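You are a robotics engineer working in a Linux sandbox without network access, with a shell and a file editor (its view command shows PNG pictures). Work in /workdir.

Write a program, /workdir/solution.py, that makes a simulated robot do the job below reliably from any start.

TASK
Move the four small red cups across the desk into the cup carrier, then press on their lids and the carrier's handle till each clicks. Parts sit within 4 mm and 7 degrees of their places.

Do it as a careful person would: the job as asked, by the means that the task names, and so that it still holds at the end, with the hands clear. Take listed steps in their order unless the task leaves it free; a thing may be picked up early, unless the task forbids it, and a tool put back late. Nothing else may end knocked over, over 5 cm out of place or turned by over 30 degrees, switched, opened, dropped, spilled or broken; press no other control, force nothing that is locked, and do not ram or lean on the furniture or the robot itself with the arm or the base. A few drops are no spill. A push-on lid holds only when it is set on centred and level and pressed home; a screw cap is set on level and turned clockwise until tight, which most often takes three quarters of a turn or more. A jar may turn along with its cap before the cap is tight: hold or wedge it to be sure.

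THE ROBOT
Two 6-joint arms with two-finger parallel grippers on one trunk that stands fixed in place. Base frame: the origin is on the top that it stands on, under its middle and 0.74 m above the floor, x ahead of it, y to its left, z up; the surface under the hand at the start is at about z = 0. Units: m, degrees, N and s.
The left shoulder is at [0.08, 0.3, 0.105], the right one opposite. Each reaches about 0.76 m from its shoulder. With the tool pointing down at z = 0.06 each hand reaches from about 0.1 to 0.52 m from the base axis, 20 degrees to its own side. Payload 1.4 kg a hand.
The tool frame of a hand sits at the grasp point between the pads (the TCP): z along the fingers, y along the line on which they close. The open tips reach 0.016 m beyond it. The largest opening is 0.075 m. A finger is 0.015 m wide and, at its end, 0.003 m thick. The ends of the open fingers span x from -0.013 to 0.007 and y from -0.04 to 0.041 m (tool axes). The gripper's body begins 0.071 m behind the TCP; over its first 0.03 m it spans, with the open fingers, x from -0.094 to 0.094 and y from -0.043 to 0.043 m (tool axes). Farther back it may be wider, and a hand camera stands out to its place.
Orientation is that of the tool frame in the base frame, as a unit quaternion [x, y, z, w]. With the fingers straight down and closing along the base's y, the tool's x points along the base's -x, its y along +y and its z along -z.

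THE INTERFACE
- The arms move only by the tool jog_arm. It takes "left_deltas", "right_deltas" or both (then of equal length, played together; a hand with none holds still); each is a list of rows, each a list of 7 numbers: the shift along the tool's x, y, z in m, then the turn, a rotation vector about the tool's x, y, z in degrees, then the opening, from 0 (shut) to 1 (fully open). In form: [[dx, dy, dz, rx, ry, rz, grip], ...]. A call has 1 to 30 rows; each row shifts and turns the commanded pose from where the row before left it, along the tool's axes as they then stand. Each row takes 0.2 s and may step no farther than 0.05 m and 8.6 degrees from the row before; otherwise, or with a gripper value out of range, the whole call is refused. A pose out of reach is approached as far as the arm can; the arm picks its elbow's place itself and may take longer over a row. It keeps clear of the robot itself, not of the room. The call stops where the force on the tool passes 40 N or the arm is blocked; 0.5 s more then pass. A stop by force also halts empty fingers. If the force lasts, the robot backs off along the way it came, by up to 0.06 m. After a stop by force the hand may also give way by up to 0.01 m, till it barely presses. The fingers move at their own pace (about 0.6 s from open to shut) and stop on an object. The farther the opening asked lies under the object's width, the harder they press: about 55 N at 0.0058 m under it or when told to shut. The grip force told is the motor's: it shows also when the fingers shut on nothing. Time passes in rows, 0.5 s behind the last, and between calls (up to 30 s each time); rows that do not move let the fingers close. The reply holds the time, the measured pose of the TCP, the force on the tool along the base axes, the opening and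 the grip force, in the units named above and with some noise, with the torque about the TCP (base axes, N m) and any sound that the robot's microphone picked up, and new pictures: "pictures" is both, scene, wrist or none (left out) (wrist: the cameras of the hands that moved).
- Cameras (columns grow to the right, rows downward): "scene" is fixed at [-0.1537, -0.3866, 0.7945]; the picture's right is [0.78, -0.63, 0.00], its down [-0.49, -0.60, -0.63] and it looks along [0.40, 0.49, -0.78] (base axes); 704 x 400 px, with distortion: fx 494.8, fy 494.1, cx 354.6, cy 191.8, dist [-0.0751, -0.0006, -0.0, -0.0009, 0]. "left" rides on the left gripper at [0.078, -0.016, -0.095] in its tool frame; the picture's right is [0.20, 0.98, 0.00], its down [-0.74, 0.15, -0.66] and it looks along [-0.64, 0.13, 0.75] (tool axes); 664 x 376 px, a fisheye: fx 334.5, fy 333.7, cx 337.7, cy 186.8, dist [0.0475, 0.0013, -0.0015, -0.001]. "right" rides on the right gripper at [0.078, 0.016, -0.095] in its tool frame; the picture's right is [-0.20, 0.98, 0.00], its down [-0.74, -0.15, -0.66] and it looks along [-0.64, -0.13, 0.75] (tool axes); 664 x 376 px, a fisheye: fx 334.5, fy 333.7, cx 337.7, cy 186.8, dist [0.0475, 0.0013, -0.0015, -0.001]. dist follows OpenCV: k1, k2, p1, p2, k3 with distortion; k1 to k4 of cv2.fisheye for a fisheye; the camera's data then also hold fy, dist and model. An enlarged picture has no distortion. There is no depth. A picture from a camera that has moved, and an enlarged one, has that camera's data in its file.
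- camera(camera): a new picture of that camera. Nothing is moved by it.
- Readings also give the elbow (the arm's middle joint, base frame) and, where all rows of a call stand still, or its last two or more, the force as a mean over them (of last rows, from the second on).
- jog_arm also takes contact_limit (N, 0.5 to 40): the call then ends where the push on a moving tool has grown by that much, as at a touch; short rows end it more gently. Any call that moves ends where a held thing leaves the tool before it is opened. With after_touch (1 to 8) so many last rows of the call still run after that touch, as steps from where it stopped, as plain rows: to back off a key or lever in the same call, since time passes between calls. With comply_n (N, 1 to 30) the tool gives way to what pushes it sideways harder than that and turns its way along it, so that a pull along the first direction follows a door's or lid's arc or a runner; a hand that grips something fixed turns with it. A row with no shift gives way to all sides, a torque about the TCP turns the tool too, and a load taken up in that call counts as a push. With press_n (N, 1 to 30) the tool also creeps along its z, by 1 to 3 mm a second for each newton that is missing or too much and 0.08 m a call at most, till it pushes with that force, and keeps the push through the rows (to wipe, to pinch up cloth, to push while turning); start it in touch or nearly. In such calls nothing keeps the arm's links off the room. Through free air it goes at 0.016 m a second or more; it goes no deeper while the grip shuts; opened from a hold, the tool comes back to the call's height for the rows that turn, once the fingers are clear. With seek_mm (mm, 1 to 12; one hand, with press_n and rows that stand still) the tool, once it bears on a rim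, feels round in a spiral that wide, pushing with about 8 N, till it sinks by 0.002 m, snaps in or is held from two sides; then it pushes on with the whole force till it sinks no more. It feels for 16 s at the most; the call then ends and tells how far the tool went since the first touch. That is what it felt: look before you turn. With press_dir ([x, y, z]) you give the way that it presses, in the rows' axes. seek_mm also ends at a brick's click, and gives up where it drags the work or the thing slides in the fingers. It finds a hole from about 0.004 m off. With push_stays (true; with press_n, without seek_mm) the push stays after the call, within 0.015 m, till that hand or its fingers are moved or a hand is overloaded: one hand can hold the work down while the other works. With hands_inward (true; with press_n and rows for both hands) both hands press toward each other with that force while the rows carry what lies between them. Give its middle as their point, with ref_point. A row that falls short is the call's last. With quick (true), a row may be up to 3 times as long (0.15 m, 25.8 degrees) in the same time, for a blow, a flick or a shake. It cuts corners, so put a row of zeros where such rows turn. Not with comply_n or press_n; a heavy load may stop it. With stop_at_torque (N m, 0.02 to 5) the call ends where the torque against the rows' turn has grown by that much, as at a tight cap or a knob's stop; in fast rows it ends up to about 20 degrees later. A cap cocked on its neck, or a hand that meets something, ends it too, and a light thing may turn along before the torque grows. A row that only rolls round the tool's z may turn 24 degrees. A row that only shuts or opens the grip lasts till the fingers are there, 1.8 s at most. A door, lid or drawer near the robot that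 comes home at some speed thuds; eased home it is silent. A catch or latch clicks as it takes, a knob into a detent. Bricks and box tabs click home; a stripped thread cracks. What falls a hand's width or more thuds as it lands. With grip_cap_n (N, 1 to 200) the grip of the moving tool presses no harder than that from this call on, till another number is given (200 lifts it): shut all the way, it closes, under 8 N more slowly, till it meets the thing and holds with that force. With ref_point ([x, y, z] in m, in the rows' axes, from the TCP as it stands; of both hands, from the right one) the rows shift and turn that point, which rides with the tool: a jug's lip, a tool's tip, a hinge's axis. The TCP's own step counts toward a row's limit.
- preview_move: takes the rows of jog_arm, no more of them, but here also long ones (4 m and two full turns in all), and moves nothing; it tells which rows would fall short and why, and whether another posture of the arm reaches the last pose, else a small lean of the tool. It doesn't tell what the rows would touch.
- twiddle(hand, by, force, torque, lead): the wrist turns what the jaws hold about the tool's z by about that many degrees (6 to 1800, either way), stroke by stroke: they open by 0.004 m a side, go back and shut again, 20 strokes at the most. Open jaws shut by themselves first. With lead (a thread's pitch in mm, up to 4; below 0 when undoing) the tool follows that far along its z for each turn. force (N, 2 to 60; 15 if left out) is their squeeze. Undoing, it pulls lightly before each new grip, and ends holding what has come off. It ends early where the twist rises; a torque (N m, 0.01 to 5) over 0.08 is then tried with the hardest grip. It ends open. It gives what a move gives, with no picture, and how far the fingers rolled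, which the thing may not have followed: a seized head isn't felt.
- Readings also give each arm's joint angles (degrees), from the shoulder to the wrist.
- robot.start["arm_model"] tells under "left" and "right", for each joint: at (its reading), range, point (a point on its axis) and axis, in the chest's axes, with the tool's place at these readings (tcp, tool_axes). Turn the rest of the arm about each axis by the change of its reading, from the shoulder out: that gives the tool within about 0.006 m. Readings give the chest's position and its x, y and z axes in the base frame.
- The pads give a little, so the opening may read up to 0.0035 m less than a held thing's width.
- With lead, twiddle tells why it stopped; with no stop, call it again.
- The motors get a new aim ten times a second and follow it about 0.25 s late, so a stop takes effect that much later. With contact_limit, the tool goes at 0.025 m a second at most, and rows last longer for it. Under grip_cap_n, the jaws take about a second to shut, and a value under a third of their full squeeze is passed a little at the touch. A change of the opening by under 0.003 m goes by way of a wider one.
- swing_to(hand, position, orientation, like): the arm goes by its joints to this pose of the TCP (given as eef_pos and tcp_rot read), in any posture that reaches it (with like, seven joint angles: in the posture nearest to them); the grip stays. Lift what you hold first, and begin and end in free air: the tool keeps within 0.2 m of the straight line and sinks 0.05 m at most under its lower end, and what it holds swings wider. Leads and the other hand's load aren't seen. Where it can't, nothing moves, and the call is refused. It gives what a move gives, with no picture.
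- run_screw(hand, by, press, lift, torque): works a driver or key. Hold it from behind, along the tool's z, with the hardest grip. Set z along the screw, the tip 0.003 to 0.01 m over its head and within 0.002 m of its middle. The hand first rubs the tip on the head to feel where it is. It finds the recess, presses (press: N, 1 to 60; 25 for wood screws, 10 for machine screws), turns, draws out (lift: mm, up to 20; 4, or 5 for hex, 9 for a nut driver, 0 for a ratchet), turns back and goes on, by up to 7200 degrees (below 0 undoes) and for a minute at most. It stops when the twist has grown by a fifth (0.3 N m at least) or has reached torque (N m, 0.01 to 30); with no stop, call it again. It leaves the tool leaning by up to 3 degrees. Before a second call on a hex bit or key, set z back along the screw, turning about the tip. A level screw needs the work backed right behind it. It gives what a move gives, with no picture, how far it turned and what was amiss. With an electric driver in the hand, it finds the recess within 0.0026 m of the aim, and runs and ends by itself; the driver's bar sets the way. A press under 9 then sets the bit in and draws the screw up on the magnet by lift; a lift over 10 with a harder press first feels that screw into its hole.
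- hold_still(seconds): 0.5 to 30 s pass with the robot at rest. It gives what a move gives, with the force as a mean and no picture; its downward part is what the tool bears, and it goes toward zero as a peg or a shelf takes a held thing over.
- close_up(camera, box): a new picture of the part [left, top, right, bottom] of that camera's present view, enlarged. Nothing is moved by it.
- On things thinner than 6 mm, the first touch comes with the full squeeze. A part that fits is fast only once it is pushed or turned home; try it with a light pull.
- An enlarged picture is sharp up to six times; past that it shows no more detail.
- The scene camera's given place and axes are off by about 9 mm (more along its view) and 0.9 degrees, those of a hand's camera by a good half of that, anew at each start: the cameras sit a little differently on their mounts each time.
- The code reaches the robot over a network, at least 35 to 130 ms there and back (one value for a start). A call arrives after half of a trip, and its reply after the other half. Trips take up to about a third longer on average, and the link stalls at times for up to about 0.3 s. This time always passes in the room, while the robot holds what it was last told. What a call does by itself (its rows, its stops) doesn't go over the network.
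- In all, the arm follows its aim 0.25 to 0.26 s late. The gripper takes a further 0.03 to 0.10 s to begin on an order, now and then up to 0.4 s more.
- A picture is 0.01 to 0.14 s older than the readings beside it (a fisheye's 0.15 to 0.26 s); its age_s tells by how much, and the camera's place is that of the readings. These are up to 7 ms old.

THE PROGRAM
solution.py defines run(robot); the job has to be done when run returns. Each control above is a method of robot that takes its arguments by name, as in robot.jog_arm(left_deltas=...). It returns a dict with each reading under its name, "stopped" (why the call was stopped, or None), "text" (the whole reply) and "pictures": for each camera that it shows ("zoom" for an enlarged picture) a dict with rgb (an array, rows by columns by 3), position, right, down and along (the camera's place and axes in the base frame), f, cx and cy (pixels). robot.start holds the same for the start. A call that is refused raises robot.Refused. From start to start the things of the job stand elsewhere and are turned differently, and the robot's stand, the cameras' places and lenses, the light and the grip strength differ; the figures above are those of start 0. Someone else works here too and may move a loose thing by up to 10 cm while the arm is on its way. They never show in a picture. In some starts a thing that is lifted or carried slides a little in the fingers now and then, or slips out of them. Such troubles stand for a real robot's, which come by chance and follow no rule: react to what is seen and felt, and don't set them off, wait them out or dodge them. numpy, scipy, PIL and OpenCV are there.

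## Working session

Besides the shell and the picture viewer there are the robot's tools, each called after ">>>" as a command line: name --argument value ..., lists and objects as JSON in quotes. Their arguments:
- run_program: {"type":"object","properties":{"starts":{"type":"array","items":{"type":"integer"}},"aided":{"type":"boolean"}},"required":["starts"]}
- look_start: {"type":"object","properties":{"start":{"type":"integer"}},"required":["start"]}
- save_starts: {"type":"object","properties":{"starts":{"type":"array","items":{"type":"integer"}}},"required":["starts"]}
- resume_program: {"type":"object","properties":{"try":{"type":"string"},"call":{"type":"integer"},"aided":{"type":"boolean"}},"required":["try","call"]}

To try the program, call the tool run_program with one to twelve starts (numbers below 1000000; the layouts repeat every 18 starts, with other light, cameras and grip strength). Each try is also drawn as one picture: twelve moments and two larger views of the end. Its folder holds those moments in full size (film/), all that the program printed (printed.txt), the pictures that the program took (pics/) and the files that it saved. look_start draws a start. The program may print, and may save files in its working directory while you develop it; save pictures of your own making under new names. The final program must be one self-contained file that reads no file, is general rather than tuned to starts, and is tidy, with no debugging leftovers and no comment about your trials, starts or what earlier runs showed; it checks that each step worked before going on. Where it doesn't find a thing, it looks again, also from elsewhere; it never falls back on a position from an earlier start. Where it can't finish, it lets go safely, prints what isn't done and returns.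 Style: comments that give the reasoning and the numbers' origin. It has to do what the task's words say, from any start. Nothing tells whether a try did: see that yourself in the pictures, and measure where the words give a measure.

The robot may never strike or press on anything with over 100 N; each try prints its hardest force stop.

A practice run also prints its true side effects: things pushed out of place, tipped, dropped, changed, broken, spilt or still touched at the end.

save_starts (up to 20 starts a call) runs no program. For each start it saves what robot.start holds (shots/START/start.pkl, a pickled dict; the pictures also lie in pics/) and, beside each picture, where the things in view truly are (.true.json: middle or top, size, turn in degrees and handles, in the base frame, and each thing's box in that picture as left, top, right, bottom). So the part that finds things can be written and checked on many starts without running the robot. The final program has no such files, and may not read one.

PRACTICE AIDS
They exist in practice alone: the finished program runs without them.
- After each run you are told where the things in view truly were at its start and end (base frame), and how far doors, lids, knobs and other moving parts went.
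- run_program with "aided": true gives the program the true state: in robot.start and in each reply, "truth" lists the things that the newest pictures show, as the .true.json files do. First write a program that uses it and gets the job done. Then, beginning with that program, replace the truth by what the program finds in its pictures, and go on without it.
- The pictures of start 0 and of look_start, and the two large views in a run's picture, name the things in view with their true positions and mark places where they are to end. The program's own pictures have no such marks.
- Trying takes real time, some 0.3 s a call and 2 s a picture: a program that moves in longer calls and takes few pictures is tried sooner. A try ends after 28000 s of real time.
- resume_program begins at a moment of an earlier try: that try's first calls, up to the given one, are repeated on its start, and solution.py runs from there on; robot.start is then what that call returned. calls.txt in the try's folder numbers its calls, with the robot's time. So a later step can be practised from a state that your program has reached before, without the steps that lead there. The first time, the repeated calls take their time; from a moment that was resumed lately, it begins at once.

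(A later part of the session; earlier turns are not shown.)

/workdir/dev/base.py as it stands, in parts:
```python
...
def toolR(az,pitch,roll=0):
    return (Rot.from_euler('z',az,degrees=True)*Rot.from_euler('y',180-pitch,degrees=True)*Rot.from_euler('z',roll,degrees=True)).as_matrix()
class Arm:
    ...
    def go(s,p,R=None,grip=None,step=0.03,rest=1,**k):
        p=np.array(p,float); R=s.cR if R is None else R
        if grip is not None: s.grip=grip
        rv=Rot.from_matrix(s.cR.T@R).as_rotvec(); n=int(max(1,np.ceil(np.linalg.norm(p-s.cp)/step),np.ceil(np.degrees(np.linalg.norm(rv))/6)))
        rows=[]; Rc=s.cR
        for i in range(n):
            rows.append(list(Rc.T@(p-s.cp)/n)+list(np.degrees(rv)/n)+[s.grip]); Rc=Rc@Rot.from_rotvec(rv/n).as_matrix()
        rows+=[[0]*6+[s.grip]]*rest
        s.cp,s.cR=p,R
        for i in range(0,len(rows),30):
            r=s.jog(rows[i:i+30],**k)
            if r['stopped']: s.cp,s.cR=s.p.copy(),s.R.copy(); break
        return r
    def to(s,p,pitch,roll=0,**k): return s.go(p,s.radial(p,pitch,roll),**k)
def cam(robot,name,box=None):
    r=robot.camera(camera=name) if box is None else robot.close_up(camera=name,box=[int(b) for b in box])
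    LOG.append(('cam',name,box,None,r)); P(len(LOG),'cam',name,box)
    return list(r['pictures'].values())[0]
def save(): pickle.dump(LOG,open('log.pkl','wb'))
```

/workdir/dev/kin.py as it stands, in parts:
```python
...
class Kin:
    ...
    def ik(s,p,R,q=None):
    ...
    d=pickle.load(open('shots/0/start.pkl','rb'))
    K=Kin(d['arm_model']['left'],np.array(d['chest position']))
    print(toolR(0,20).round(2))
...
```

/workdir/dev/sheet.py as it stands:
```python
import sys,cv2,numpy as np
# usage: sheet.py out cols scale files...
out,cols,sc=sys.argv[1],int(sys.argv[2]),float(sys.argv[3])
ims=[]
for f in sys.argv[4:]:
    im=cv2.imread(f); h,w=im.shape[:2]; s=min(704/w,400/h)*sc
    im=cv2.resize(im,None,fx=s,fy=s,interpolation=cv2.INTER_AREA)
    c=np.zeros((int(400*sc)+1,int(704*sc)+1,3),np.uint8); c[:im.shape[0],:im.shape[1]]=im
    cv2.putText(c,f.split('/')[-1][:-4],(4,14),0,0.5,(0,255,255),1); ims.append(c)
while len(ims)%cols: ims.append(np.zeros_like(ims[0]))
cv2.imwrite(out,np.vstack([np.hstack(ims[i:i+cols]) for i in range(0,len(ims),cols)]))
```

View /workdir/dev/a.png

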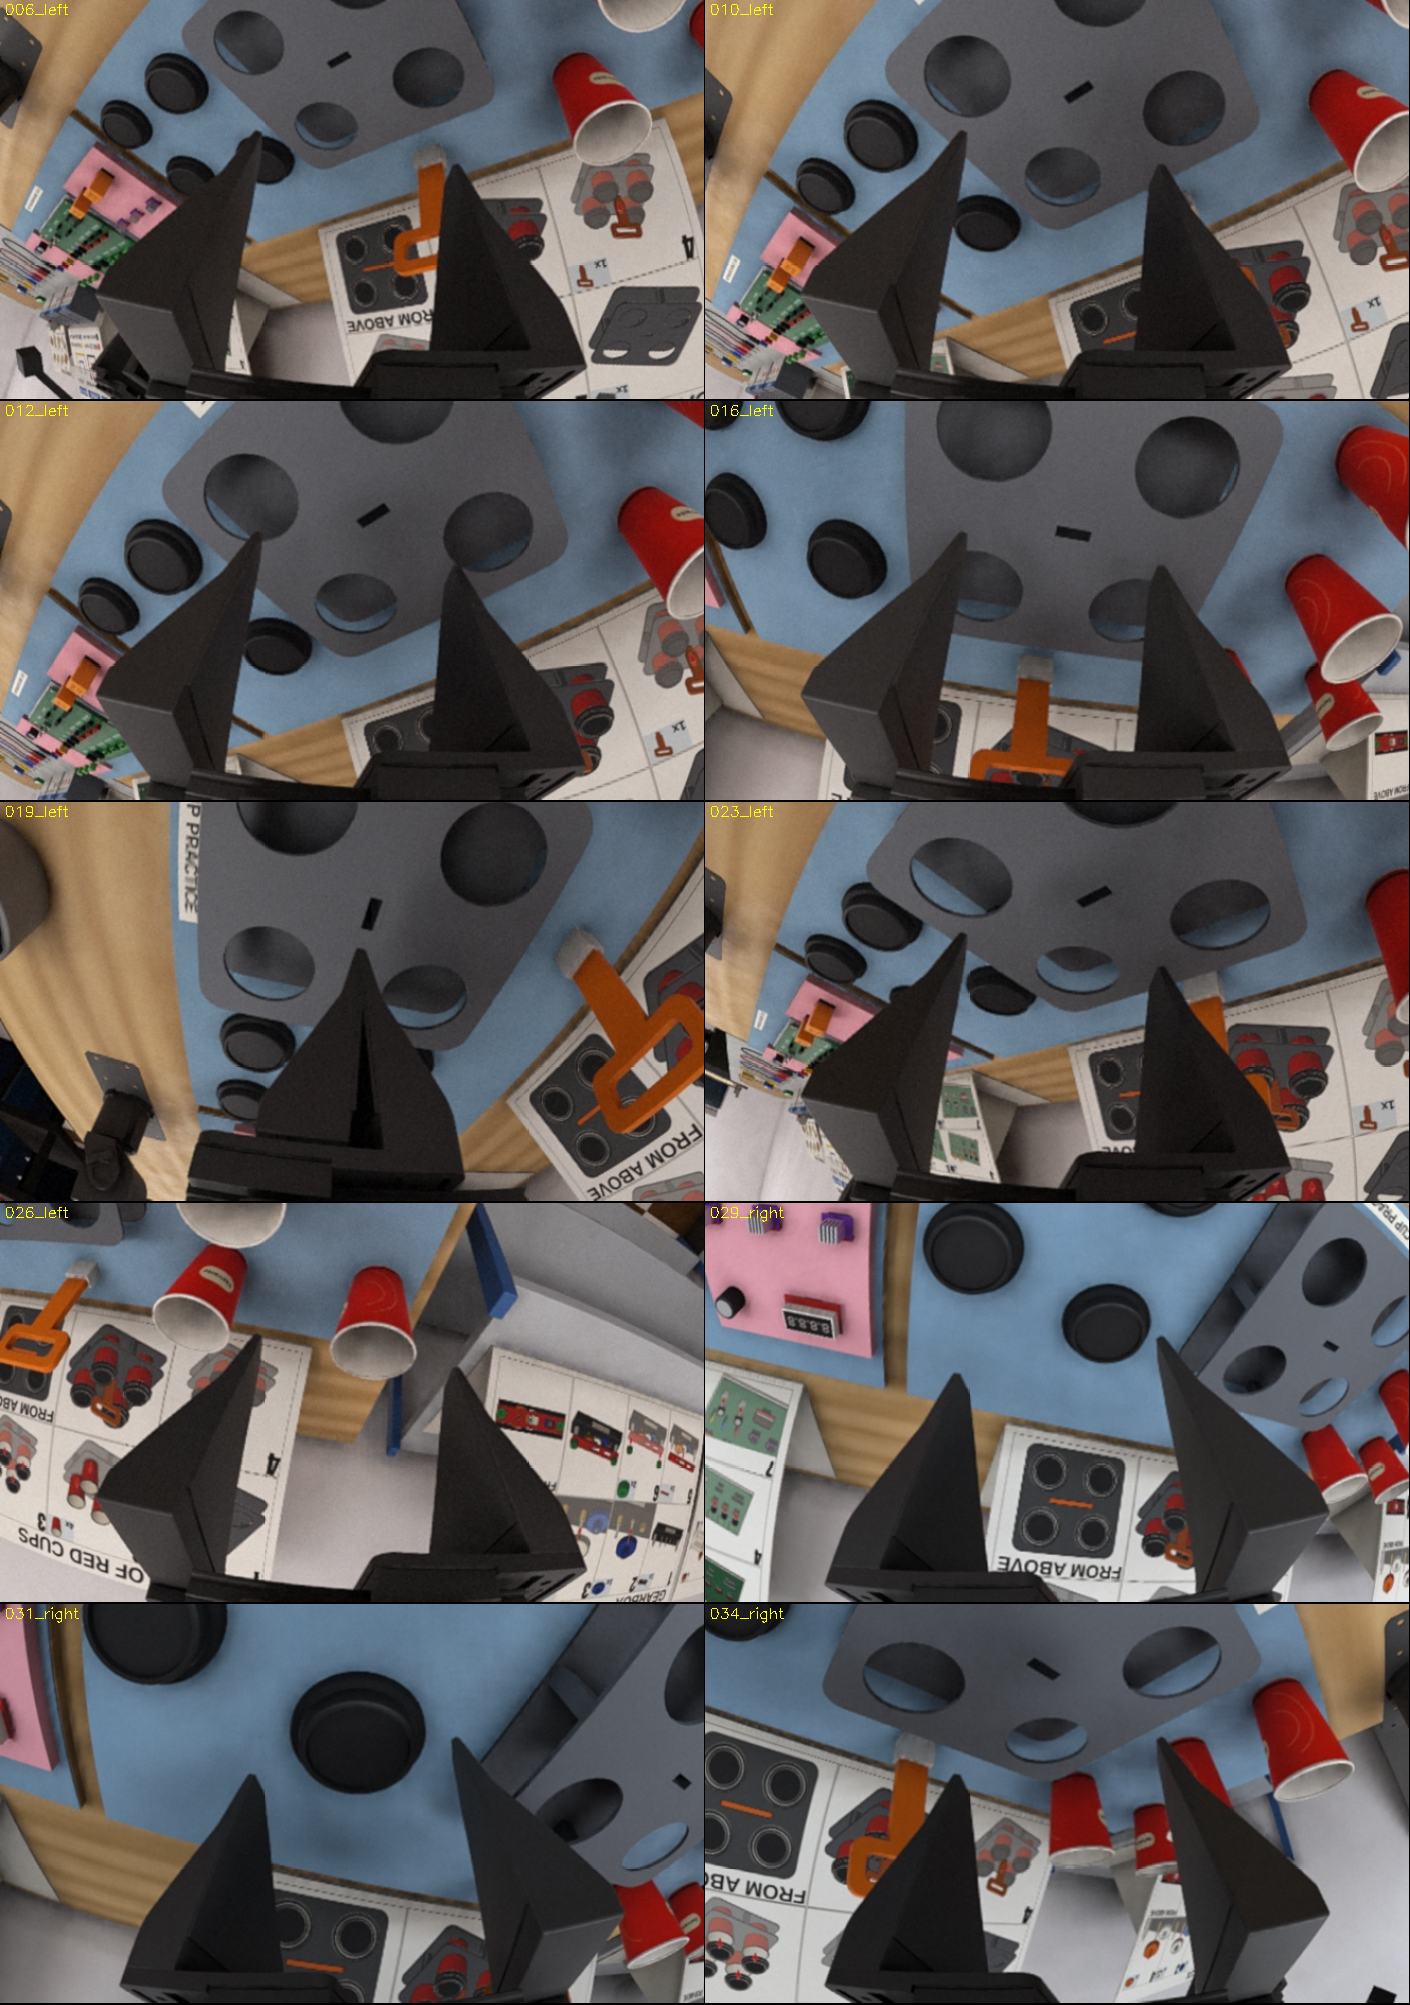

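View /workdir/dev/b.png

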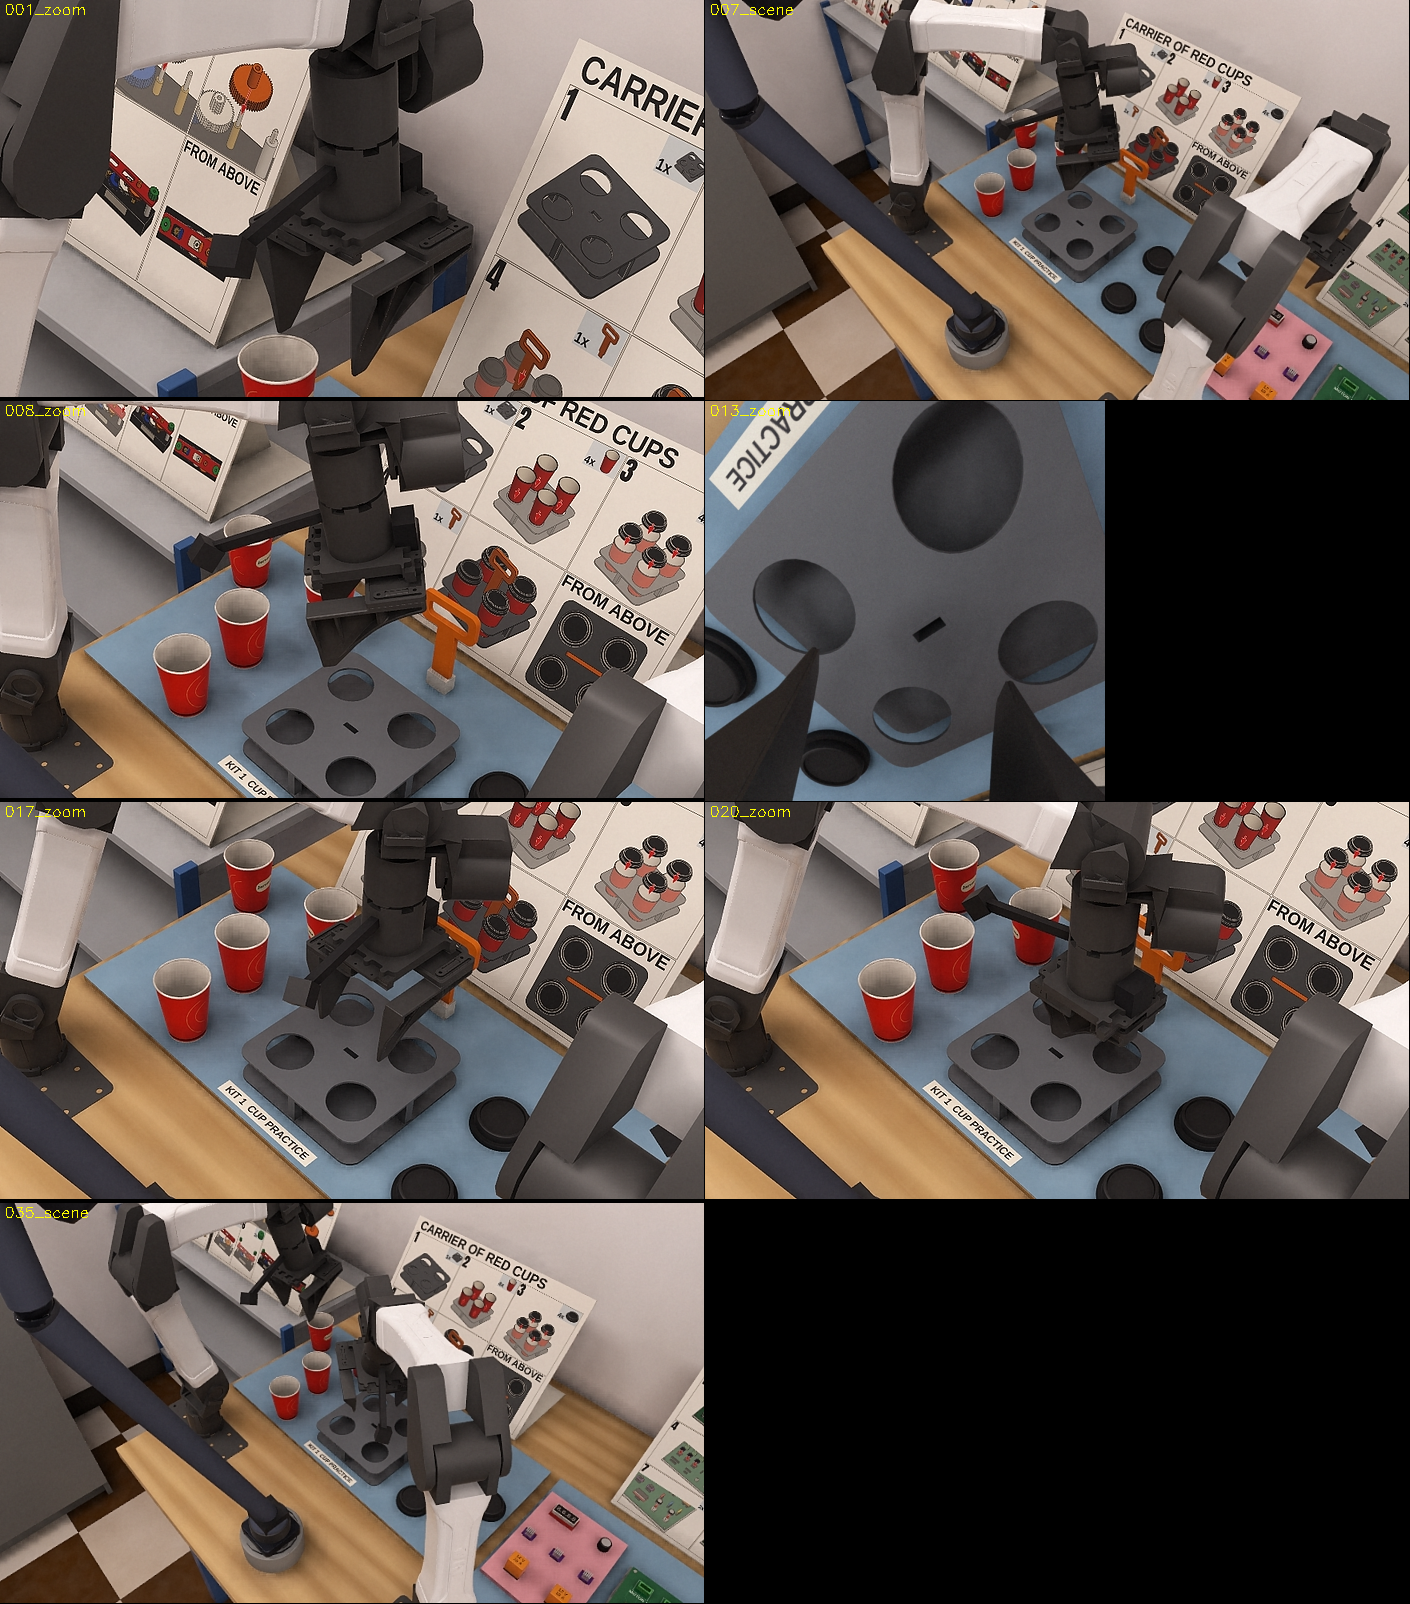

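```bash
cd /workdir; cat > dev/vis.py <<'E'
import numpy as np, cv2, pickle
from scipy.spatial.transform import Rotation as Rot
from scipy.ndimage import map_coordinates
def rv(v): return Rot.from_rotvec(v).as_matrix()
class Cam:
    def __init__(s,pic):
        s.pic=pic; s.rgb=pic['rgb']; s.p=np.array(pic['position'],float)
        s.R=Rot.from_matrix(np.array([pic['right'],pic['down'],pic['along']]).T).as_matrix()
        s.f=np.array([pic['f'],pic.get('fy',pic['f'])]); s.c=np.array([pic['cx'],pic['cy']]); s.model=pic.get('model'); s.k=pic.get('dist')
    def pix(s,X):
        x=X[...,:2]/np.maximum(X[...,2:],1e-6); r=np.linalg.norm(x,axis=-1,keepdims=True)+1e-12
        if s.model=='fisheye':
            t=np.arctan(r); k=s.k; x=x/r*t*(1+k[0]*t**2+k[1]*t**4+k[2]*t**6+k[3]*t**8)
        elif s.model=='radial':
            k=s.k; a,b=x[...,:1],x[...,1:]
            x=x*(1+k[0]*r**2+k[1]*r**4+k[4]*r**6)+np.concatenate([2*k[2]*a*b+k[3]*(r*r+2*a*a),k[2]*(r*r+2*b*b)+2*k[3]*a*b],-1)
        return x*s.f+s.c
    def proj(s,X): return s.pix((X-s.p)@s.R)
    def ray(s,uv):
        uv=np.asarray(uv,float).reshape(-1,1,2); K=np.array([[s.f[0],0,s.c[0]],[0,s.f[1],s.c[1]],[0,0,1]])
        if s.model=='fisheye': x=cv2.fisheye.undistortPoints(uv,K,np.array(s.k,float))
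        else: x=cv2.undistortPoints(uv,K,np.array(s.k,float) if s.model else None)
        x=np.c_[x.reshape(-1,2),np.ones(len(x))]; return (x/np.linalg.norm(x,axis=1,keepdims=True))@s.R.T
    def onz(s,uv,z):
        d=s.ray(uv); return s.p+d*((z-s.p[2])/d[:,2:])
def circle(c,r,n=60):
    a=np.linspace(0,2*np.pi,n,endpoint=False); o=np.c_[np.cos(a),np.sin(a),0*a]
    return np.array(c)+r*o, np.c_[-o[:,1],o[:,0],0*a]
def edges(img,u,n,W):
    t=np.arange(-W-1,W+1.01,0.5); tg=np.c_[-n[:,1],n[:,0]]
    prof=0
    for o in (-1,0,1):
        xy=u[:,None]+t[None,:,None]*n[:,None]+o*tg[:,None]
        prof=prof+cv2.remap(img,xy[...,0].astype(np.float32),xy[...,1].astype(np.float32),cv2.INTER_LINEAR,borderMode=cv2.BORDER_REPLICATE)/3
    g=prof[:,2:]-prof[:,:-2]; g=np.linalg.norm(g,axis=2) if g.ndim==3 else np.abs(g); t=t[1:-1]
    w=g*np.exp(-0.5*(t/W)**2)
    pk=(g[:,1:-1]>=g[:,:-2])&(g[:,1:-1]>g[:,2:]); i=np.argmax(w[:,1:-1]*pk,1)+1; j=np.arange(len(u))
    a,b,c=g[j,i-1],g[j,i],g[j,i+1]
    return t[i]+0.25*(a-c)/np.minimum(a-2*b+c,-1e-9), b*pk[j,i-1]
def fit(cam,fn,x0,sig,Ws=(12,8,5,3,2,2),mask=None,thr=0.02,img=None):
    """fn(x)->(pts,tangents) in camera frame"""
    if img is None: img=np.log(cv2.GaussianBlur(cam.rgb.astype(np.float32),(0,0),0.8)+20)
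    x=np.array(x0,float); sig=np.array(sig,float); H,Wd=img.shape[:2]
    for W in Ws:
        X,T=fn(x); u=cam.pix(X); tg=cam.pix(X+1e-4*T)-u; tg/=np.linalg.norm(tg,axis=1,keepdims=True)+1e-12; n=np.c_[tg[:,1],-tg[:,0]]
        ok=(u[:,0]>3)&(u[:,0]<Wd-4)&(u[:,1]>3)&(u[:,1]<H-4)
        if mask is not None: ok&=~mask[np.clip(u[:,1],0,H-1).astype(int),np.clip(u[:,0],0,Wd-1).astype(int)]
        d,s=edges(img,u,n,W); ok&=s>thr; m=u+d[:,None]*n
        for it in range(4):
            r=((cam.pix(fn(x)[0])-m)*n).sum(1)
            J=np.array([((cam.pix(fn(x+np.eye(len(x))[k]*sig[k]*1e-3)[0])-m)*n).sum(1)-r for k in range(len(x))]).T*1e3
            w=ok/(1+(r/(0.25*W))**2)**2
            A=J.T@(J*w[:,None])+np.eye(len(x)); x=x-sig*np.linalg.solve(A,J.T@(w*r)+(x-x0)/sig)
    return x,dict(u=cam.pix(fn(x)[0]),m=m,ok=ok,r=r,w=w,sd=sig*np.sqrt(np.diag(np.linalg.inv(A))))
def draw(cam,info,name=None,k=2):
    im=cv2.resize(cv2.cvtColor(cam.rgb,cv2.COLOR_RGB2BGR),None,fx=k,fy=k,interpolation=cv2.INTER_CUBIC)
    im=(255*(im/255.)**0.6).astype(np.uint8)
    for u,w in zip(info['u'],info['w']):
        if np.abs(u).max()<1e4: cv2.circle(im,tuple(int(v) for v in ((u+0.5)*k-0.5)*8),8,(0,255,0) if w>0.3 else (0,0,255),-1,cv2.LINE_AA,3)
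    if name: cv2.imwrite(name,im)
    return im
def carrier(pitch,hr,cr,sl,sw,half=0.082):
    P=[];T=[]
    for k in range(4):
        Rz=rv([0,0,k*np.pi/2]); p,t=circle([pitch,pitch,0],hr,40); P.append(p@Rz.T);T.append(t@Rz.T)
        s=np.linspace(-1,1,20)*(half-cr); P.append(np.c_[s*0+half,s,0*s]@Rz.T); T.append(np.tile([0,1.,0],(20,1))@Rz.T)
        p,t=circle([half-cr,half-cr,0],cr,24); P.append(p[1:6]@Rz.T);T.append(t[1:6]@Rz.T)
        a,b,n=(sw,sl,6) if k%2==0 else (sl,sw,2)
        s=np.linspace(-.75,.75,n)*b*(1 if n>2 else .4); P.append(np.c_[s*0+a,s,0*s]@Rz.T); T.append(np.tile([0,1.,0],(n,1))@Rz.T)
    return np.vstack(P),np.vstack(T)
def loadpics(run):
    out={}
    for i,e in enumerate(pickle.load(open(run+'/log.pkl','rb'))):
        for k,p in e[4].get('pictures',{}).items(): out[i+1]=p
    return out
def png(f):
    import json
    d=json.load(open(f[:-4]+'.json')); d['rgb']=cv2.imread(f)[...,::-1].copy(); return d
E
cat > dev/f1.py <<'E'
from vis import *
np.set_printoptions(precision=2,suppress=True,linewidth=150)
pics=loadpics('../runs/005_start13'); pics[0]=png('../runs/003_start13/pics/002_zoom.png')
C=np.array([0.275,0.045,0.047])
slot={0:(383,175),5:(320,57),9:(353,86),11:(351,108),12:None,14:(347,126),17:(350,107),20:(367,89),30:(319,61)}
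ims=[]
for k,uv in slot.items():
    cam=Cam(pics[k])
    if uv is None: uv=(224,227)
    off=cam.onz(uv,0.047)[0]-C
    def fn(x):
        P,T=carrier(*x[6:]); R=rv(x[3:6]); return (P@R.T+C+x[:3]-cam.p)@cam.R, T@R.T@cam.R
    x0=np.r_[off,0,0,0,0.041,0.0255,0.015,0.008,0.003]
    x,i=fit(cam,fn,x0,[.01]*3+[.1]*3+[1e-6]*5,Ws=(25,20,15,12,8,8))
    x,i=fit(cam,fn,x,[.01]*3+[.1]*3+[2e-3]*5,Ws=(8,5,5,3,3,2,2))
    print(k,x[:3]*1e3,np.degrees(x[3:6]),x[6:]*1e3,(i['w']>0.3).sum(),np.sqrt(np.average(i['r']**2,weights=i['w'])).round(2))
    ims.append(cv2.resize(draw(cam,i),(704,400),interpolation=cv2.INTER_AREA))
cv2.imwrite('a.png',np.vstack([np.hstack(ims[0:2]),np.hstack(ims[6:8])]))
E
cd dev; python3 f1.py
```

```text
0 [-15.91  -0.36 -19.05] [-0.41  1.67  0.21] [43.03 24.3  16.23  8.16  2.71] 251 0.14
5 [ 5.91  9.38 -4.1 ] [ 1.76 -0.05 -0.93] [43.24 24.25 15.85  7.85  2.37] 174 0.21
9 [ 4.13  7.21 -0.38] [ 1.67 -0.27 -1.45] [43.18 24.28 16.    7.96  2.41] 187 0.2
11 [ 6.47  3.97 -1.72] [ 1.12 -0.65 -1.43] [43.18 24.32 16.47  8.02  2.47] 186 0.2
12 [-51.04  -0.65   1.56] [ 6.48 -1.11  1.74] [40.87 25.46 15.3   9.5   2.98] 31 0.27
14 [ 4.35  5.3  -2.32] [ 1.54 -0.4  -0.78] [43.15 24.29 15.88  8.03  2.51] 178 0.21
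17 [5.95 6.06 0.1 ] [ 1.65 -0.25 -2.21] [43.19 24.3  16.33  8.01  2.45] 164 0.22
20 [ 7.38  4.16 -2.54] [ 1.23 -0.32  0.03] [42.19 23.12 16.23  7.99  2.47] 119 0.26
30 [ 1.69 -2.44  2.02] [0.11 0.56 1.8 ] [42.92 23.86 15.96  7.65  2.79] 115 0.25
```

View /workdir/dev/a.png

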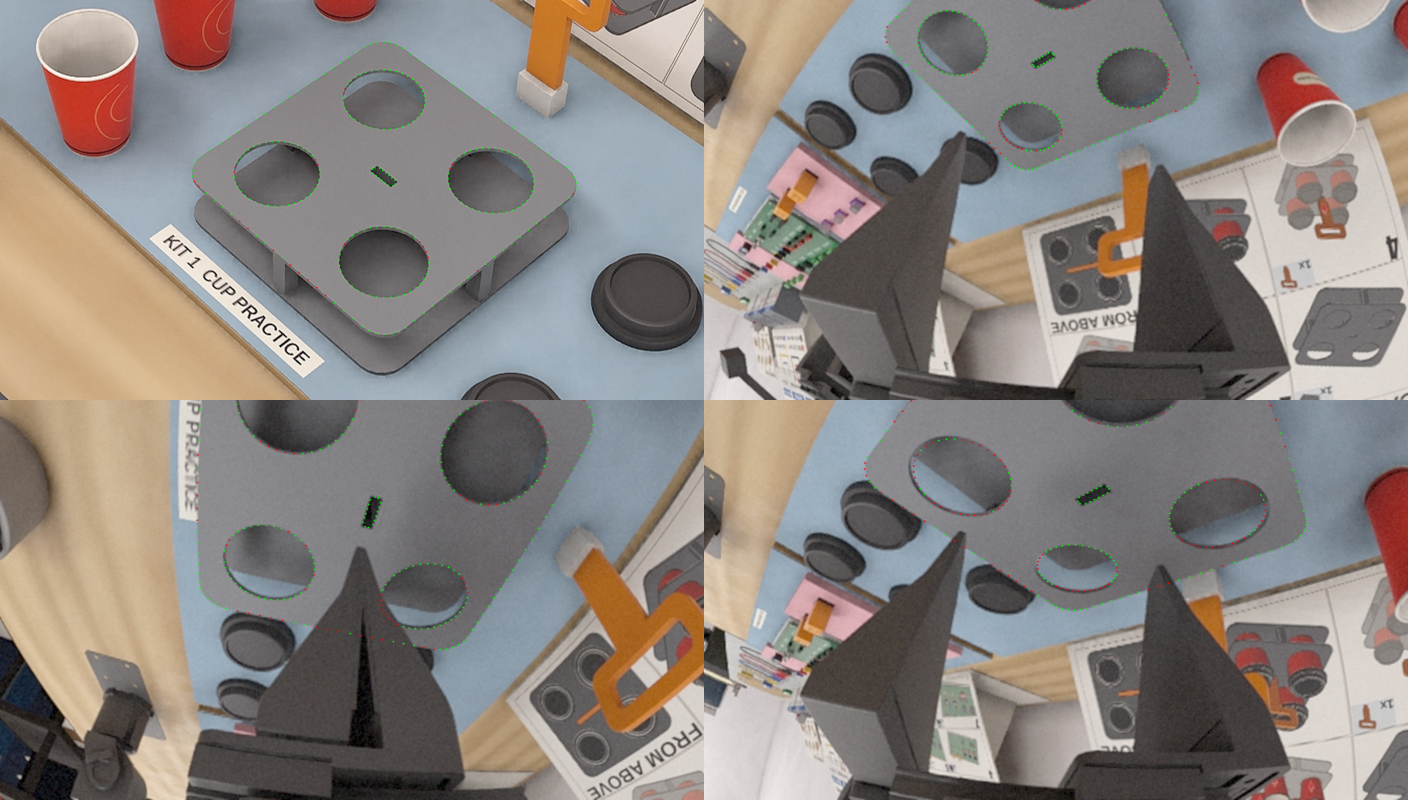

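```bash
cd /workdir; sed -n '/^def rv/,/^def circle/p' dev/vis.py | head -n -1 > dev/camcls.py; cat > dev/e3.py <<'E'
def zoom(robot,arm,X,half):
    p=cam(robot,arm.side); c=Cam(p); u=c.proj(np.array(X)); h=half*c.f[0]/np.linalg.norm(X-c.p)
    return cam(robot,arm.side,[max(0,u[0]-h),max(0,u[1]-h),min(663,u[0]+h),min(375,u[1]+h)])
def run(robot):
  try:
    L=Arm(robot,'left'); R=Arm(robot,'right')
    R.to([0.34,-0.1,0.13],5)
    R.to([0.34,-0.1,0.05],5); zoom(robot,R,[0.34,-0.1,0.018],0.04)
    R.to([0.31,-0.14,0.06],30); zoom(robot,R,[0.34,-0.1,0.018],0.04)
    R.to([0.34,-0.1,0.06],5)
    R.to([0.338,-0.1,0.026],5); cam(robot,'right')
    R.go(R.cp,grip=0,rest=4); cam(robot,'right')
    R.to([0.338,-0.1,0.12],5); cam(robot,'right'); cam(robot,'right',[230,60,450,260])
    L.to([0.36,0.3,0.17],15)
    L.to([0.388,0.192,0.16],10)
    L.to([0.388,0.192,0.11],5); zoom(robot,L,[0.388,0.192,0.06],0.05)
    L.to([0.388,0.192,0.16],10)
    L.to([0.33,0.08,0.16],10)
    L.go([0.36,0.045,0.10],toolR(-10,10)); zoom(robot,L,[0.415,0.045,0.07],0.07)
    L.to([0.27,0.045,0.12],20)
    R.to([0.32,-0.06,0.16],40); zoom(robot,L,R.p,0.06); c=Cam(cam(robot,'scene'))
    R.to([0.338,-0.1,0.12],5)
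    L.to([0.27,0.045,0.11],38); zoom(robot,L,R.p,0.06)
    L.to([0.27,0.045,0.14],20)
    R.to([0.338,-0.1,0.03],5); R.go(R.cp,grip=1,rest=4); R.to([0.338,-0.1,0.12],5); R.to([0.3,-0.3,0.14],5)
    L.to([0.33,0.06,0.18],25)
    L.go([0.41,0.05,0.17],toolR(-90,0)@rv([0,0,0]) if 0 else rv(np.radians(20)*np.array([-0.58,-0.81,0]))@toolR(-90,0),grip=0.6); cam(robot,'left')
  finally: save()
E
cat dev/base.py dev/camcls.py dev/e3.py > solution.py
```

```text
(no output)
```

>>> run_program --starts '[13]'

```text
start 13: the program ran to its end; ended at 42 s after 42 calls; force stops 0; side effects: none; picture: runs/006_start13/film.png
truly, at the start (base frame, m): small red cup middle [0.38, 0.321, 0.048], turned 8.0 degrees; small red cup middle [0.388, 0.192, 0.048], turned -120.0 degrees; small red cup middle [0.287, 0.224, 0.048], turned 90.0 degrees; small red cup middle [0.195, 0.21, 0.048], turned 85.0 degrees; small black lid middle [0.34, -0.1, 0.018], turned -90.0 degrees; small black lid middle [0.312, -0.198, 0.018], turned -113.0 degrees; small black lid middle [0.225, -0.103, 0.018], turned -90.0 degrees; small black lid middle [0.218, -0.196, 0.018], turned -90.0 degrees; carrier handle middle [0.415, 0.045, 0.071], turned -90.0 degrees; display module middle [0.38, -0.305, 0.022], turned -90.0 degrees; encoder knob middle [0.38, -0.38, 0.028], turned -90.0 degrees; driver module middle [0.31, -0.281, 0.024], turned -90.0 degrees; driver module middle [0.31, -0.334, 0.024], turned -90.0 degrees; driver module middle [0.31, -0.387, 0.024], turned -90.0 degrees; plug-in relay middle [0.24, -0.3, 0.033], turned -90.0 degrees; plug-in relay middle [0.24, -0.375, 0.033], turned -90.0 degrees
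truly, at the end (base frame, m): small red cup middle [0.38, 0.321, 0.048], turned 8.0 degrees; small red cup middle [0.388, 0.192, 0.048], turned -120.0 degrees; small red cup middle [0.287, 0.224, 0.048], turned 90.0 degrees; small red cup middle [0.195, 0.21, 0.048], turned 85.0 degrees; small black lid middle [0.336, -0.096, 0.018], turned -88.0 degrees; small black lid middle [0.312, -0.198, 0.018], turned -113.0 degrees; small black lid middle [0.225, -0.103, 0.018], turned -90.0 degrees; small black lid middle [0.218, -0.196, 0.018], turned -90.0 degrees; carrier handle middle [0.415, 0.045, 0.071], turned -90.0 degrees; driver module middle [0.31, -0.281, 0.024], turned -90.0 degrees; driver module middle [0.31, -0.334, 0.024], turned -90.0 degrees; plug-in relay middle [0.24, -0.3, 0.033], turned -90.0 degrees; display module middle [0.38, -0.305, 0.022], turned -90.0 degrees; plug-in relay middle [0.24, -0.375, 0.033], turned -90.0 degrees; driver module middle [0.31, -0.387, 0.024], turned -90.0 degrees; encoder knob middle [0.38, -0.38, 0.028], turned -90.0 degrees
```

```bash
cd /workdir; cat runs/006_start13/log.txt | cut -c1-150 | sed -n '9,14p;38,45p'; cd runs/006_start13/pics; ls *.png | tr '\n' ' '; cd /workdir;  python3 dev/sheet.py dev/a.png 3 0.8 $(ls runs/006_start13/pics/*_zoom.png) $(ls runs/006_start13/pics/*_right.png | tail -3 | head -2)
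```

```text
9 right 8.7 cmd [0.338, -0.1, 0.026] err [1.5, 0.0, 6.3] F [1.4, 0.3, 2.2] gap 0.0752 0.2 None []
10 cam right None
11 right 10.6 cmd [0.338, -0.1, 0.026] err [2.5, 0.1, 6.1] F [-2.9, -2.2, 1.5] gap 0.0592 55.1 None []
12 cam right None
13 right 12.4 cmd [0.338, -0.1, 0.12] err [0.5, -1.6, -9.9] F [0.9, -0.6, -3.2] gap 0.0592 54.8 None []
14 cam right None
38 right 35.4 cmd [0.338, -0.1, 0.12] err [-0.1, 2.2, -7.4] F [0.2, 0.0, -1.3] gap 0.0752 0.0 None []
39 right 37.5 cmd [0.3, -0.3, 0.14] err [3.6, 0.9, -1.5] F [4.2, -0.1, 3.9] gap 0.0752 0.1 None []
40 left 38.9 cmd [0.33, 0.06, 0.18] err [-13.5, 35.5, 44.4] F [-5.4, 2.4, -5.0] gap 0.0752 0.0 None []
41 left 41.5 cmd [0.41, 0.05, 0.17] err [-25.9, 8.1, 46.6] F [-5.4, 6.0, -6.1] gap 0.0448 0.1 None []
42 cam left None
000_left.png 000_right.png 000_scene.png 003_right.png 004_zoom.png 007_right.png 008_zoom.png 011_right.png 014_right.png 016_right.png 017_zoom.png 022_left.png 023_zoom.png 028_left.png 029_zoom.png 032_left.png 033_zoom.png 034_scene.png 037_left.png 038_zoom.png 048_left.png 
```

View /workdir/dev/a.png

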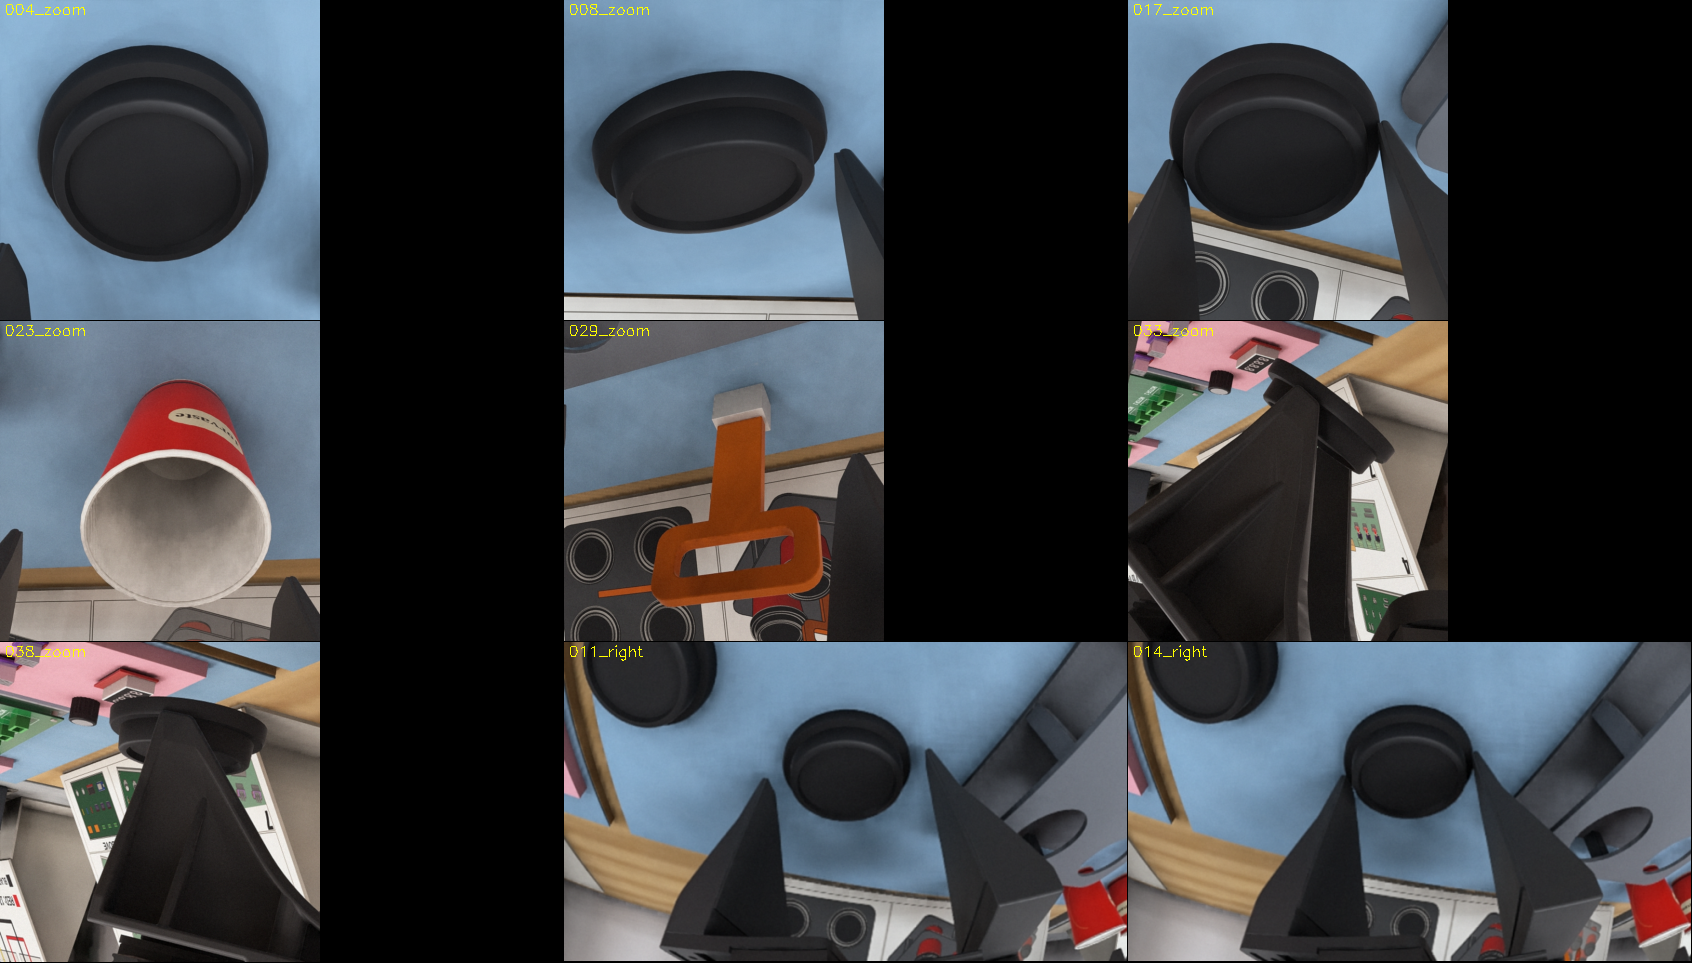

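```bash
cd /workdir; cat runs/006_start13/log.txt | cut -c1-330 | grep -v ' cam ' | sed -n '12,32p'
```

```text
22 left 19.9 cmd [0.33, 0.08, 0.16] err [-1.8, 0.3, -1.2] F [-4.3, 4.1, -3.7] gap 0.0752 0.1 None []
23 left 20.9 cmd [0.36, 0.045, 0.1] err [-26.1, 28.0, 48.8] F [-2.6, 2.7, -1.7] gap 0.0752 0.1 None ['left hand out of reach, approached as far as the arm can: row 2 (row 2: the arm would meet the other arm; short by 0.011 m and 4.0 degrees)']
26 left 23.3 cmd [0.27, 0.045, 0.12] err [-13.9, 59.5, 43.8] F [2.5, -2.7, 3.7] gap 0.0752 0.0 None []
27 right 25.2 cmd [0.32, -0.06, 0.16] err [1.0, 0.1, -2.0] F [4.4, 3.5, 3.3] gap 0.0592 54.8 None []
31 right 27.5 cmd [0.338, -0.1, 0.12] err [-2.0, 1.9, -0.3] F [-6.0, -3.6, -3.8] gap 0.0592 55.2 None []
32 left 29.1 cmd [0.27, 0.045, 0.11] err [-16.2, 59.1, 44.3] F [3.1, -3.7, 3.5] gap 0.0752 0.1 None []
35 left 30.8 cmd [0.27, 0.045, 0.14] err [-16.0, 58.3, 43.5] F [-3.2, 4.0, -4.2] gap 0.0752 0.0 None []
36 right 32.2 cmd [0.338, -0.1, 0.03] err [-1.7, 2.3, 6.6] F [-0.3, 0.1, 2.7] gap 0.0592 55.0 None []
37 right 34.0 cmd [0.338, -0.1, 0.03] err [-0.9, 2.9, 6.4] F [0.1, -0.3, 1.6] gap 0.0752 0.1 None []
38 right 35.4 cmd [0.338, -0.1, 0.12] err [-0.1, 2.2, -7.4] F [0.2, 0.0, -1.3] gap 0.0752 0.0 None []
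39 right 37.5 cmd [0.3, -0.3, 0.14] err [3.6, 0.9, -1.5] F [4.2, -0.1, 3.9] gap 0.0752 0.1 None []
40 left 38.9 cmd [0.33, 0.06, 0.18] err [-13.5, 35.5, 44.4] F [-5.4, 2.4, -5.0] gap 0.0752 0.0 None []
41 left 41.5 cmd [0.41, 0.05, 0.17] err [-25.9, 8.1, 46.6] F [-5.4, 6.0, -6.1] gap 0.0448 0.1 None []
```

```bash
cd /workdir; cat > dev/r1.py <<'E'
from kin import *
d=pickle.load(open('../shots/0/start.pkl','rb'))
K=Kin(d['arm_model']['left'],np.array(d['chest position']))
def marg(p,R):
    q,e=K.ik(np.array(p),R)
    return (np.degrees(min((q-K.rng[:,0]).min(),(K.rng[:,1]-q).min())) if e<1e-4 else -99)
for name,ps in [('pick',[(0.465,0.045),(0.465,0.095),(0.415,0.045),(0.465,0.145),(0.415,0.245)]),('slot',[(0.325,0.045),(0.325,0.095),(0.275,0.045),(0.275,0.245)])]:
  for p in ps:
    for z in ([0.095,0.12] if name=='pick' else [0.12,0.145,0.18]):
        print(name,p,z,[[round(marg([*p,z],Rot.from_euler('y',-ph,degrees=True).as_matrix()@toolR(-90,th))) for th in (0,10,20,30,40)] for ph in (0,5,10)])
E
cd dev; python3 r1.py
```

```text
pick (0.465, 0.045) 0.095 [[-99, -7, 11, 22, 32], [-99, 9, 20, 30, 39], [5, 18, 29, 38, 46]]
pick (0.465, 0.045) 0.12 [[-99, -99, 2, 15, 26], [-99, -1, 13, 24, 33], [-8, 11, 22, 32, 41]]
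pick (0.465, 0.095) 0.095 [[-6, 5, 14, 22, 29], [6, 15, 23, 30, 36], [15, 23, 30, 37, 44]]
pick (0.465, 0.095) 0.12 [[-99, -3, 7, 15, 23], [-3, 8, 16, 24, 31], [8, 17, 25, 32, 38]]
pick (0.415, 0.045) 0.095 [[-1, 11, 21, 30, 39], [8, 18, 28, 37, 46], [15, 25, 35, 43, 52]]
pick (0.415, 0.045) 0.12 [[-11, 4, 15, 24, 34], [0, 12, 22, 31, 40], [9, 19, 29, 38, 47]]
pick (0.465, 0.145) 0.095 [[3, 9, 15, 20, 24], [12, 18, 23, 28, 32], [20, 26, 31, 35, 39]]
pick (0.465, 0.145) 0.12 [[-5, 3, 9, 14, 18], [5, 12, 17, 22, 26], [14, 20, 25, 30, 34]]
pick (0.415, 0.245) 0.095 [[15, 17, 18, 17, 16], [22, 24, 24, 24, 22], [28, 30, 31, 30, 24]]
pick (0.415, 0.245) 0.12 [[10, 11, 12, 12, 10], [16, 18, 19, 18, 17], [23, 25, 25, 25, 23]]
slot (0.325, 0.045) 0.12 [[6, 16, 25, 34, 43], [11, 21, 30, 39, 48], [16, 26, 35, 44, 53]]
slot (0.325, 0.045) 0.145 [[0, 10, 19, 28, 37], [5, 15, 24, 33, 42], [10, 20, 29, 38, 47]]
slot (0.325, 0.045) 0.18 [[-10, 1, 10, 20, 29], [-4, 6, 16, 25, 34], [1, 12, 21, 30, 39]]
slot (0.325, 0.095) 0.12 [[10, 17, 24, 31, 38], [15, 22, 29, 36, 43], [20, 27, 35, 41, 48]]
slot (0.325, 0.095) 0.145 [[4, 12, 19, 25, 32], [9, 17, 24, 31, 37], [14, 22, 29, 36, 42]]
slot (0.325, 0.095) 0.18 [[-5, 3, 10, 17, 24], [1, 8, 16, 23, 29], [6, 13, 21, 28, 34]]
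slot (0.275, 0.045) 0.12 [[10, 19, 28, 37, 46], [14, 23, 32, 41, 50], [17, 27, 36, 45, 53]]
slot (0.275, 0.045) 0.145 [[4, 13, 22, 31, 41], [8, 17, 26, 35, 45], [12, 21, 31, 40, 49]]
slot (0.275, 0.045) 0.18 [[-5, 5, 14, 23, 33], [-1, 9, 18, 28, 37], [3, 13, 23, 32, 41]]
slot (0.275, 0.245) 0.12 [[13, 15, 15, 14, 11], [17, 19, 19, 18, 15], [21, 23, 23, 22, 19]]
slot (0.275, 0.245) 0.145 [[8, 9, 9, 8, 5], [12, 13, 14, 12, 9], [15, 17, 18, 16, 13]]
slot (0.275, 0.245) 0.18 [[0, 1, 2, 0, -2], [4, 5, 6, 5, 1], [8, 10, 10, 9, 5]]
```

```bash
cd /workdir; sed -i "s/if r\['stopped'\]: s.cp/if r['stopped'] or 'out of reach' in r['text']: s.cp/" dev/base.py; cat > dev/e4.py <<'E'
def sweep(A):
    az=np.arctan2(A.cp[1]-A.base[1],A.cp[0]-A.base[0]); e=[np.array([np.cos(az),np.sin(az),0]),np.array([-np.sin(az),np.cos(az),0]),np.array([0,0,-1.])]
    for d in e:
        for s in (1,-1):
            for i in range(6): A.go(A.cp+d*s*0.0025,rest=1,pictures='wrist')
def run(robot):
  try:
    L=Arm(robot,'left'); R=Arm(robot,'right')
    L.to([0.36,0.3,0.17],15)
    L.to([0.28,0.04,0.16],10); L.to([0.28,0.04,0.115],10,pictures='wrist'); sweep(L)
    L.to([0.28,0.04,0.17],15); L.to([0.3,0.3,0.17],15)
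    R.to([0.28,0.05,0.15],25);R.to([0.28,0.05,0.13],25,pictures='wrist'); sweep(R)
  finally: save()
E
cat dev/base.py dev/camcls.py dev/e4.py > solution.py
```

```text
(no output)
```

>>> run_program --starts '[10]'

```text
start 10: the program ran to its end; ended at 87 s after 79 calls; force stops 0; side effects: none; picture: runs/007_start10/film.png
truly, at the start (base frame, m): small red cup middle [0.363, 0.294, 0.048], turned -102.0 degrees; small red cup middle [0.388, 0.192, 0.048], turned -120.0 degrees; small red cup middle [0.278, 0.241, 0.048], turned 58.0 degrees; small red cup middle [0.188, 0.304, 0.048], turned -12.0 degrees; small black lid middle [0.34, -0.1, 0.018], turned -90.0 degrees; small black lid middle [0.418, -0.202, 0.018], turned 97.0 degrees; small black lid middle [0.225, -0.103, 0.018], turned -90.0 degrees; small black lid middle [0.218, -0.196, 0.018], turned -90.0 degrees; carrier handle middle [0.415, 0.045, 0.071], turned -90.0 degrees; display module middle [0.38, -0.305, 0.022], turned -90.0 degrees; encoder knob middle [0.38, -0.38, 0.028], turned -90.0 degrees; driver module middle [0.31, -0.281, 0.024], turned -90.0 degrees; driver module middle [0.31, -0.334, 0.024], turned -90.0 degrees; driver module middle [0.31, -0.387, 0.024], turned -90.0 degrees; plug-in relay middle [0.24, -0.3, 0.033], turned -90.0 degrees; plug-in relay middle [0.24, -0.375, 0.033], turned -90.0 degrees
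truly, at the end (base frame, m): small red cup middle [0.363, 0.294, 0.048], turned -102.0 degrees; small red cup middle [0.388, 0.192, 0.048], turned -120.0 degrees; small red cup middle [0.278, 0.241, 0.048], turned 58.0 degrees; small red cup middle [0.188, 0.304, 0.048], turned -12.0 degrees; small black lid middle [0.34, -0.1, 0.018], turned -90.0 degrees; small black lid middle [0.418, -0.202, 0.018], turned 97.0 degrees; small black lid middle [0.225, -0.103, 0.018], turned -90.0 degrees; small black lid middle [0.218, -0.196, 0.018], turned -90.0 degrees; carrier handle middle [0.415, 0.045, 0.071], turned -90.0 degrees; cup carrier middle [0.275, 0.045, 0.029], turned -90.0 degrees; cup practice board middle [0.31, 0.06, 0.015], turned -90.0 degrees; cup leaflet middle [0.582, 0.06, 0.133], turned -90.0 degrees; driver module middle [0.31, -0.281, 0.024], turned -90.0 degrees; plug-in relay middle [0.24, -0.3, 0.033], turned -90.0 degrees; display module middle [0.38, -0.305, 0.022], turned -90.0 degrees; driver module middle [0.31, -0.334, 0.024], turned -90.0 degrees
```

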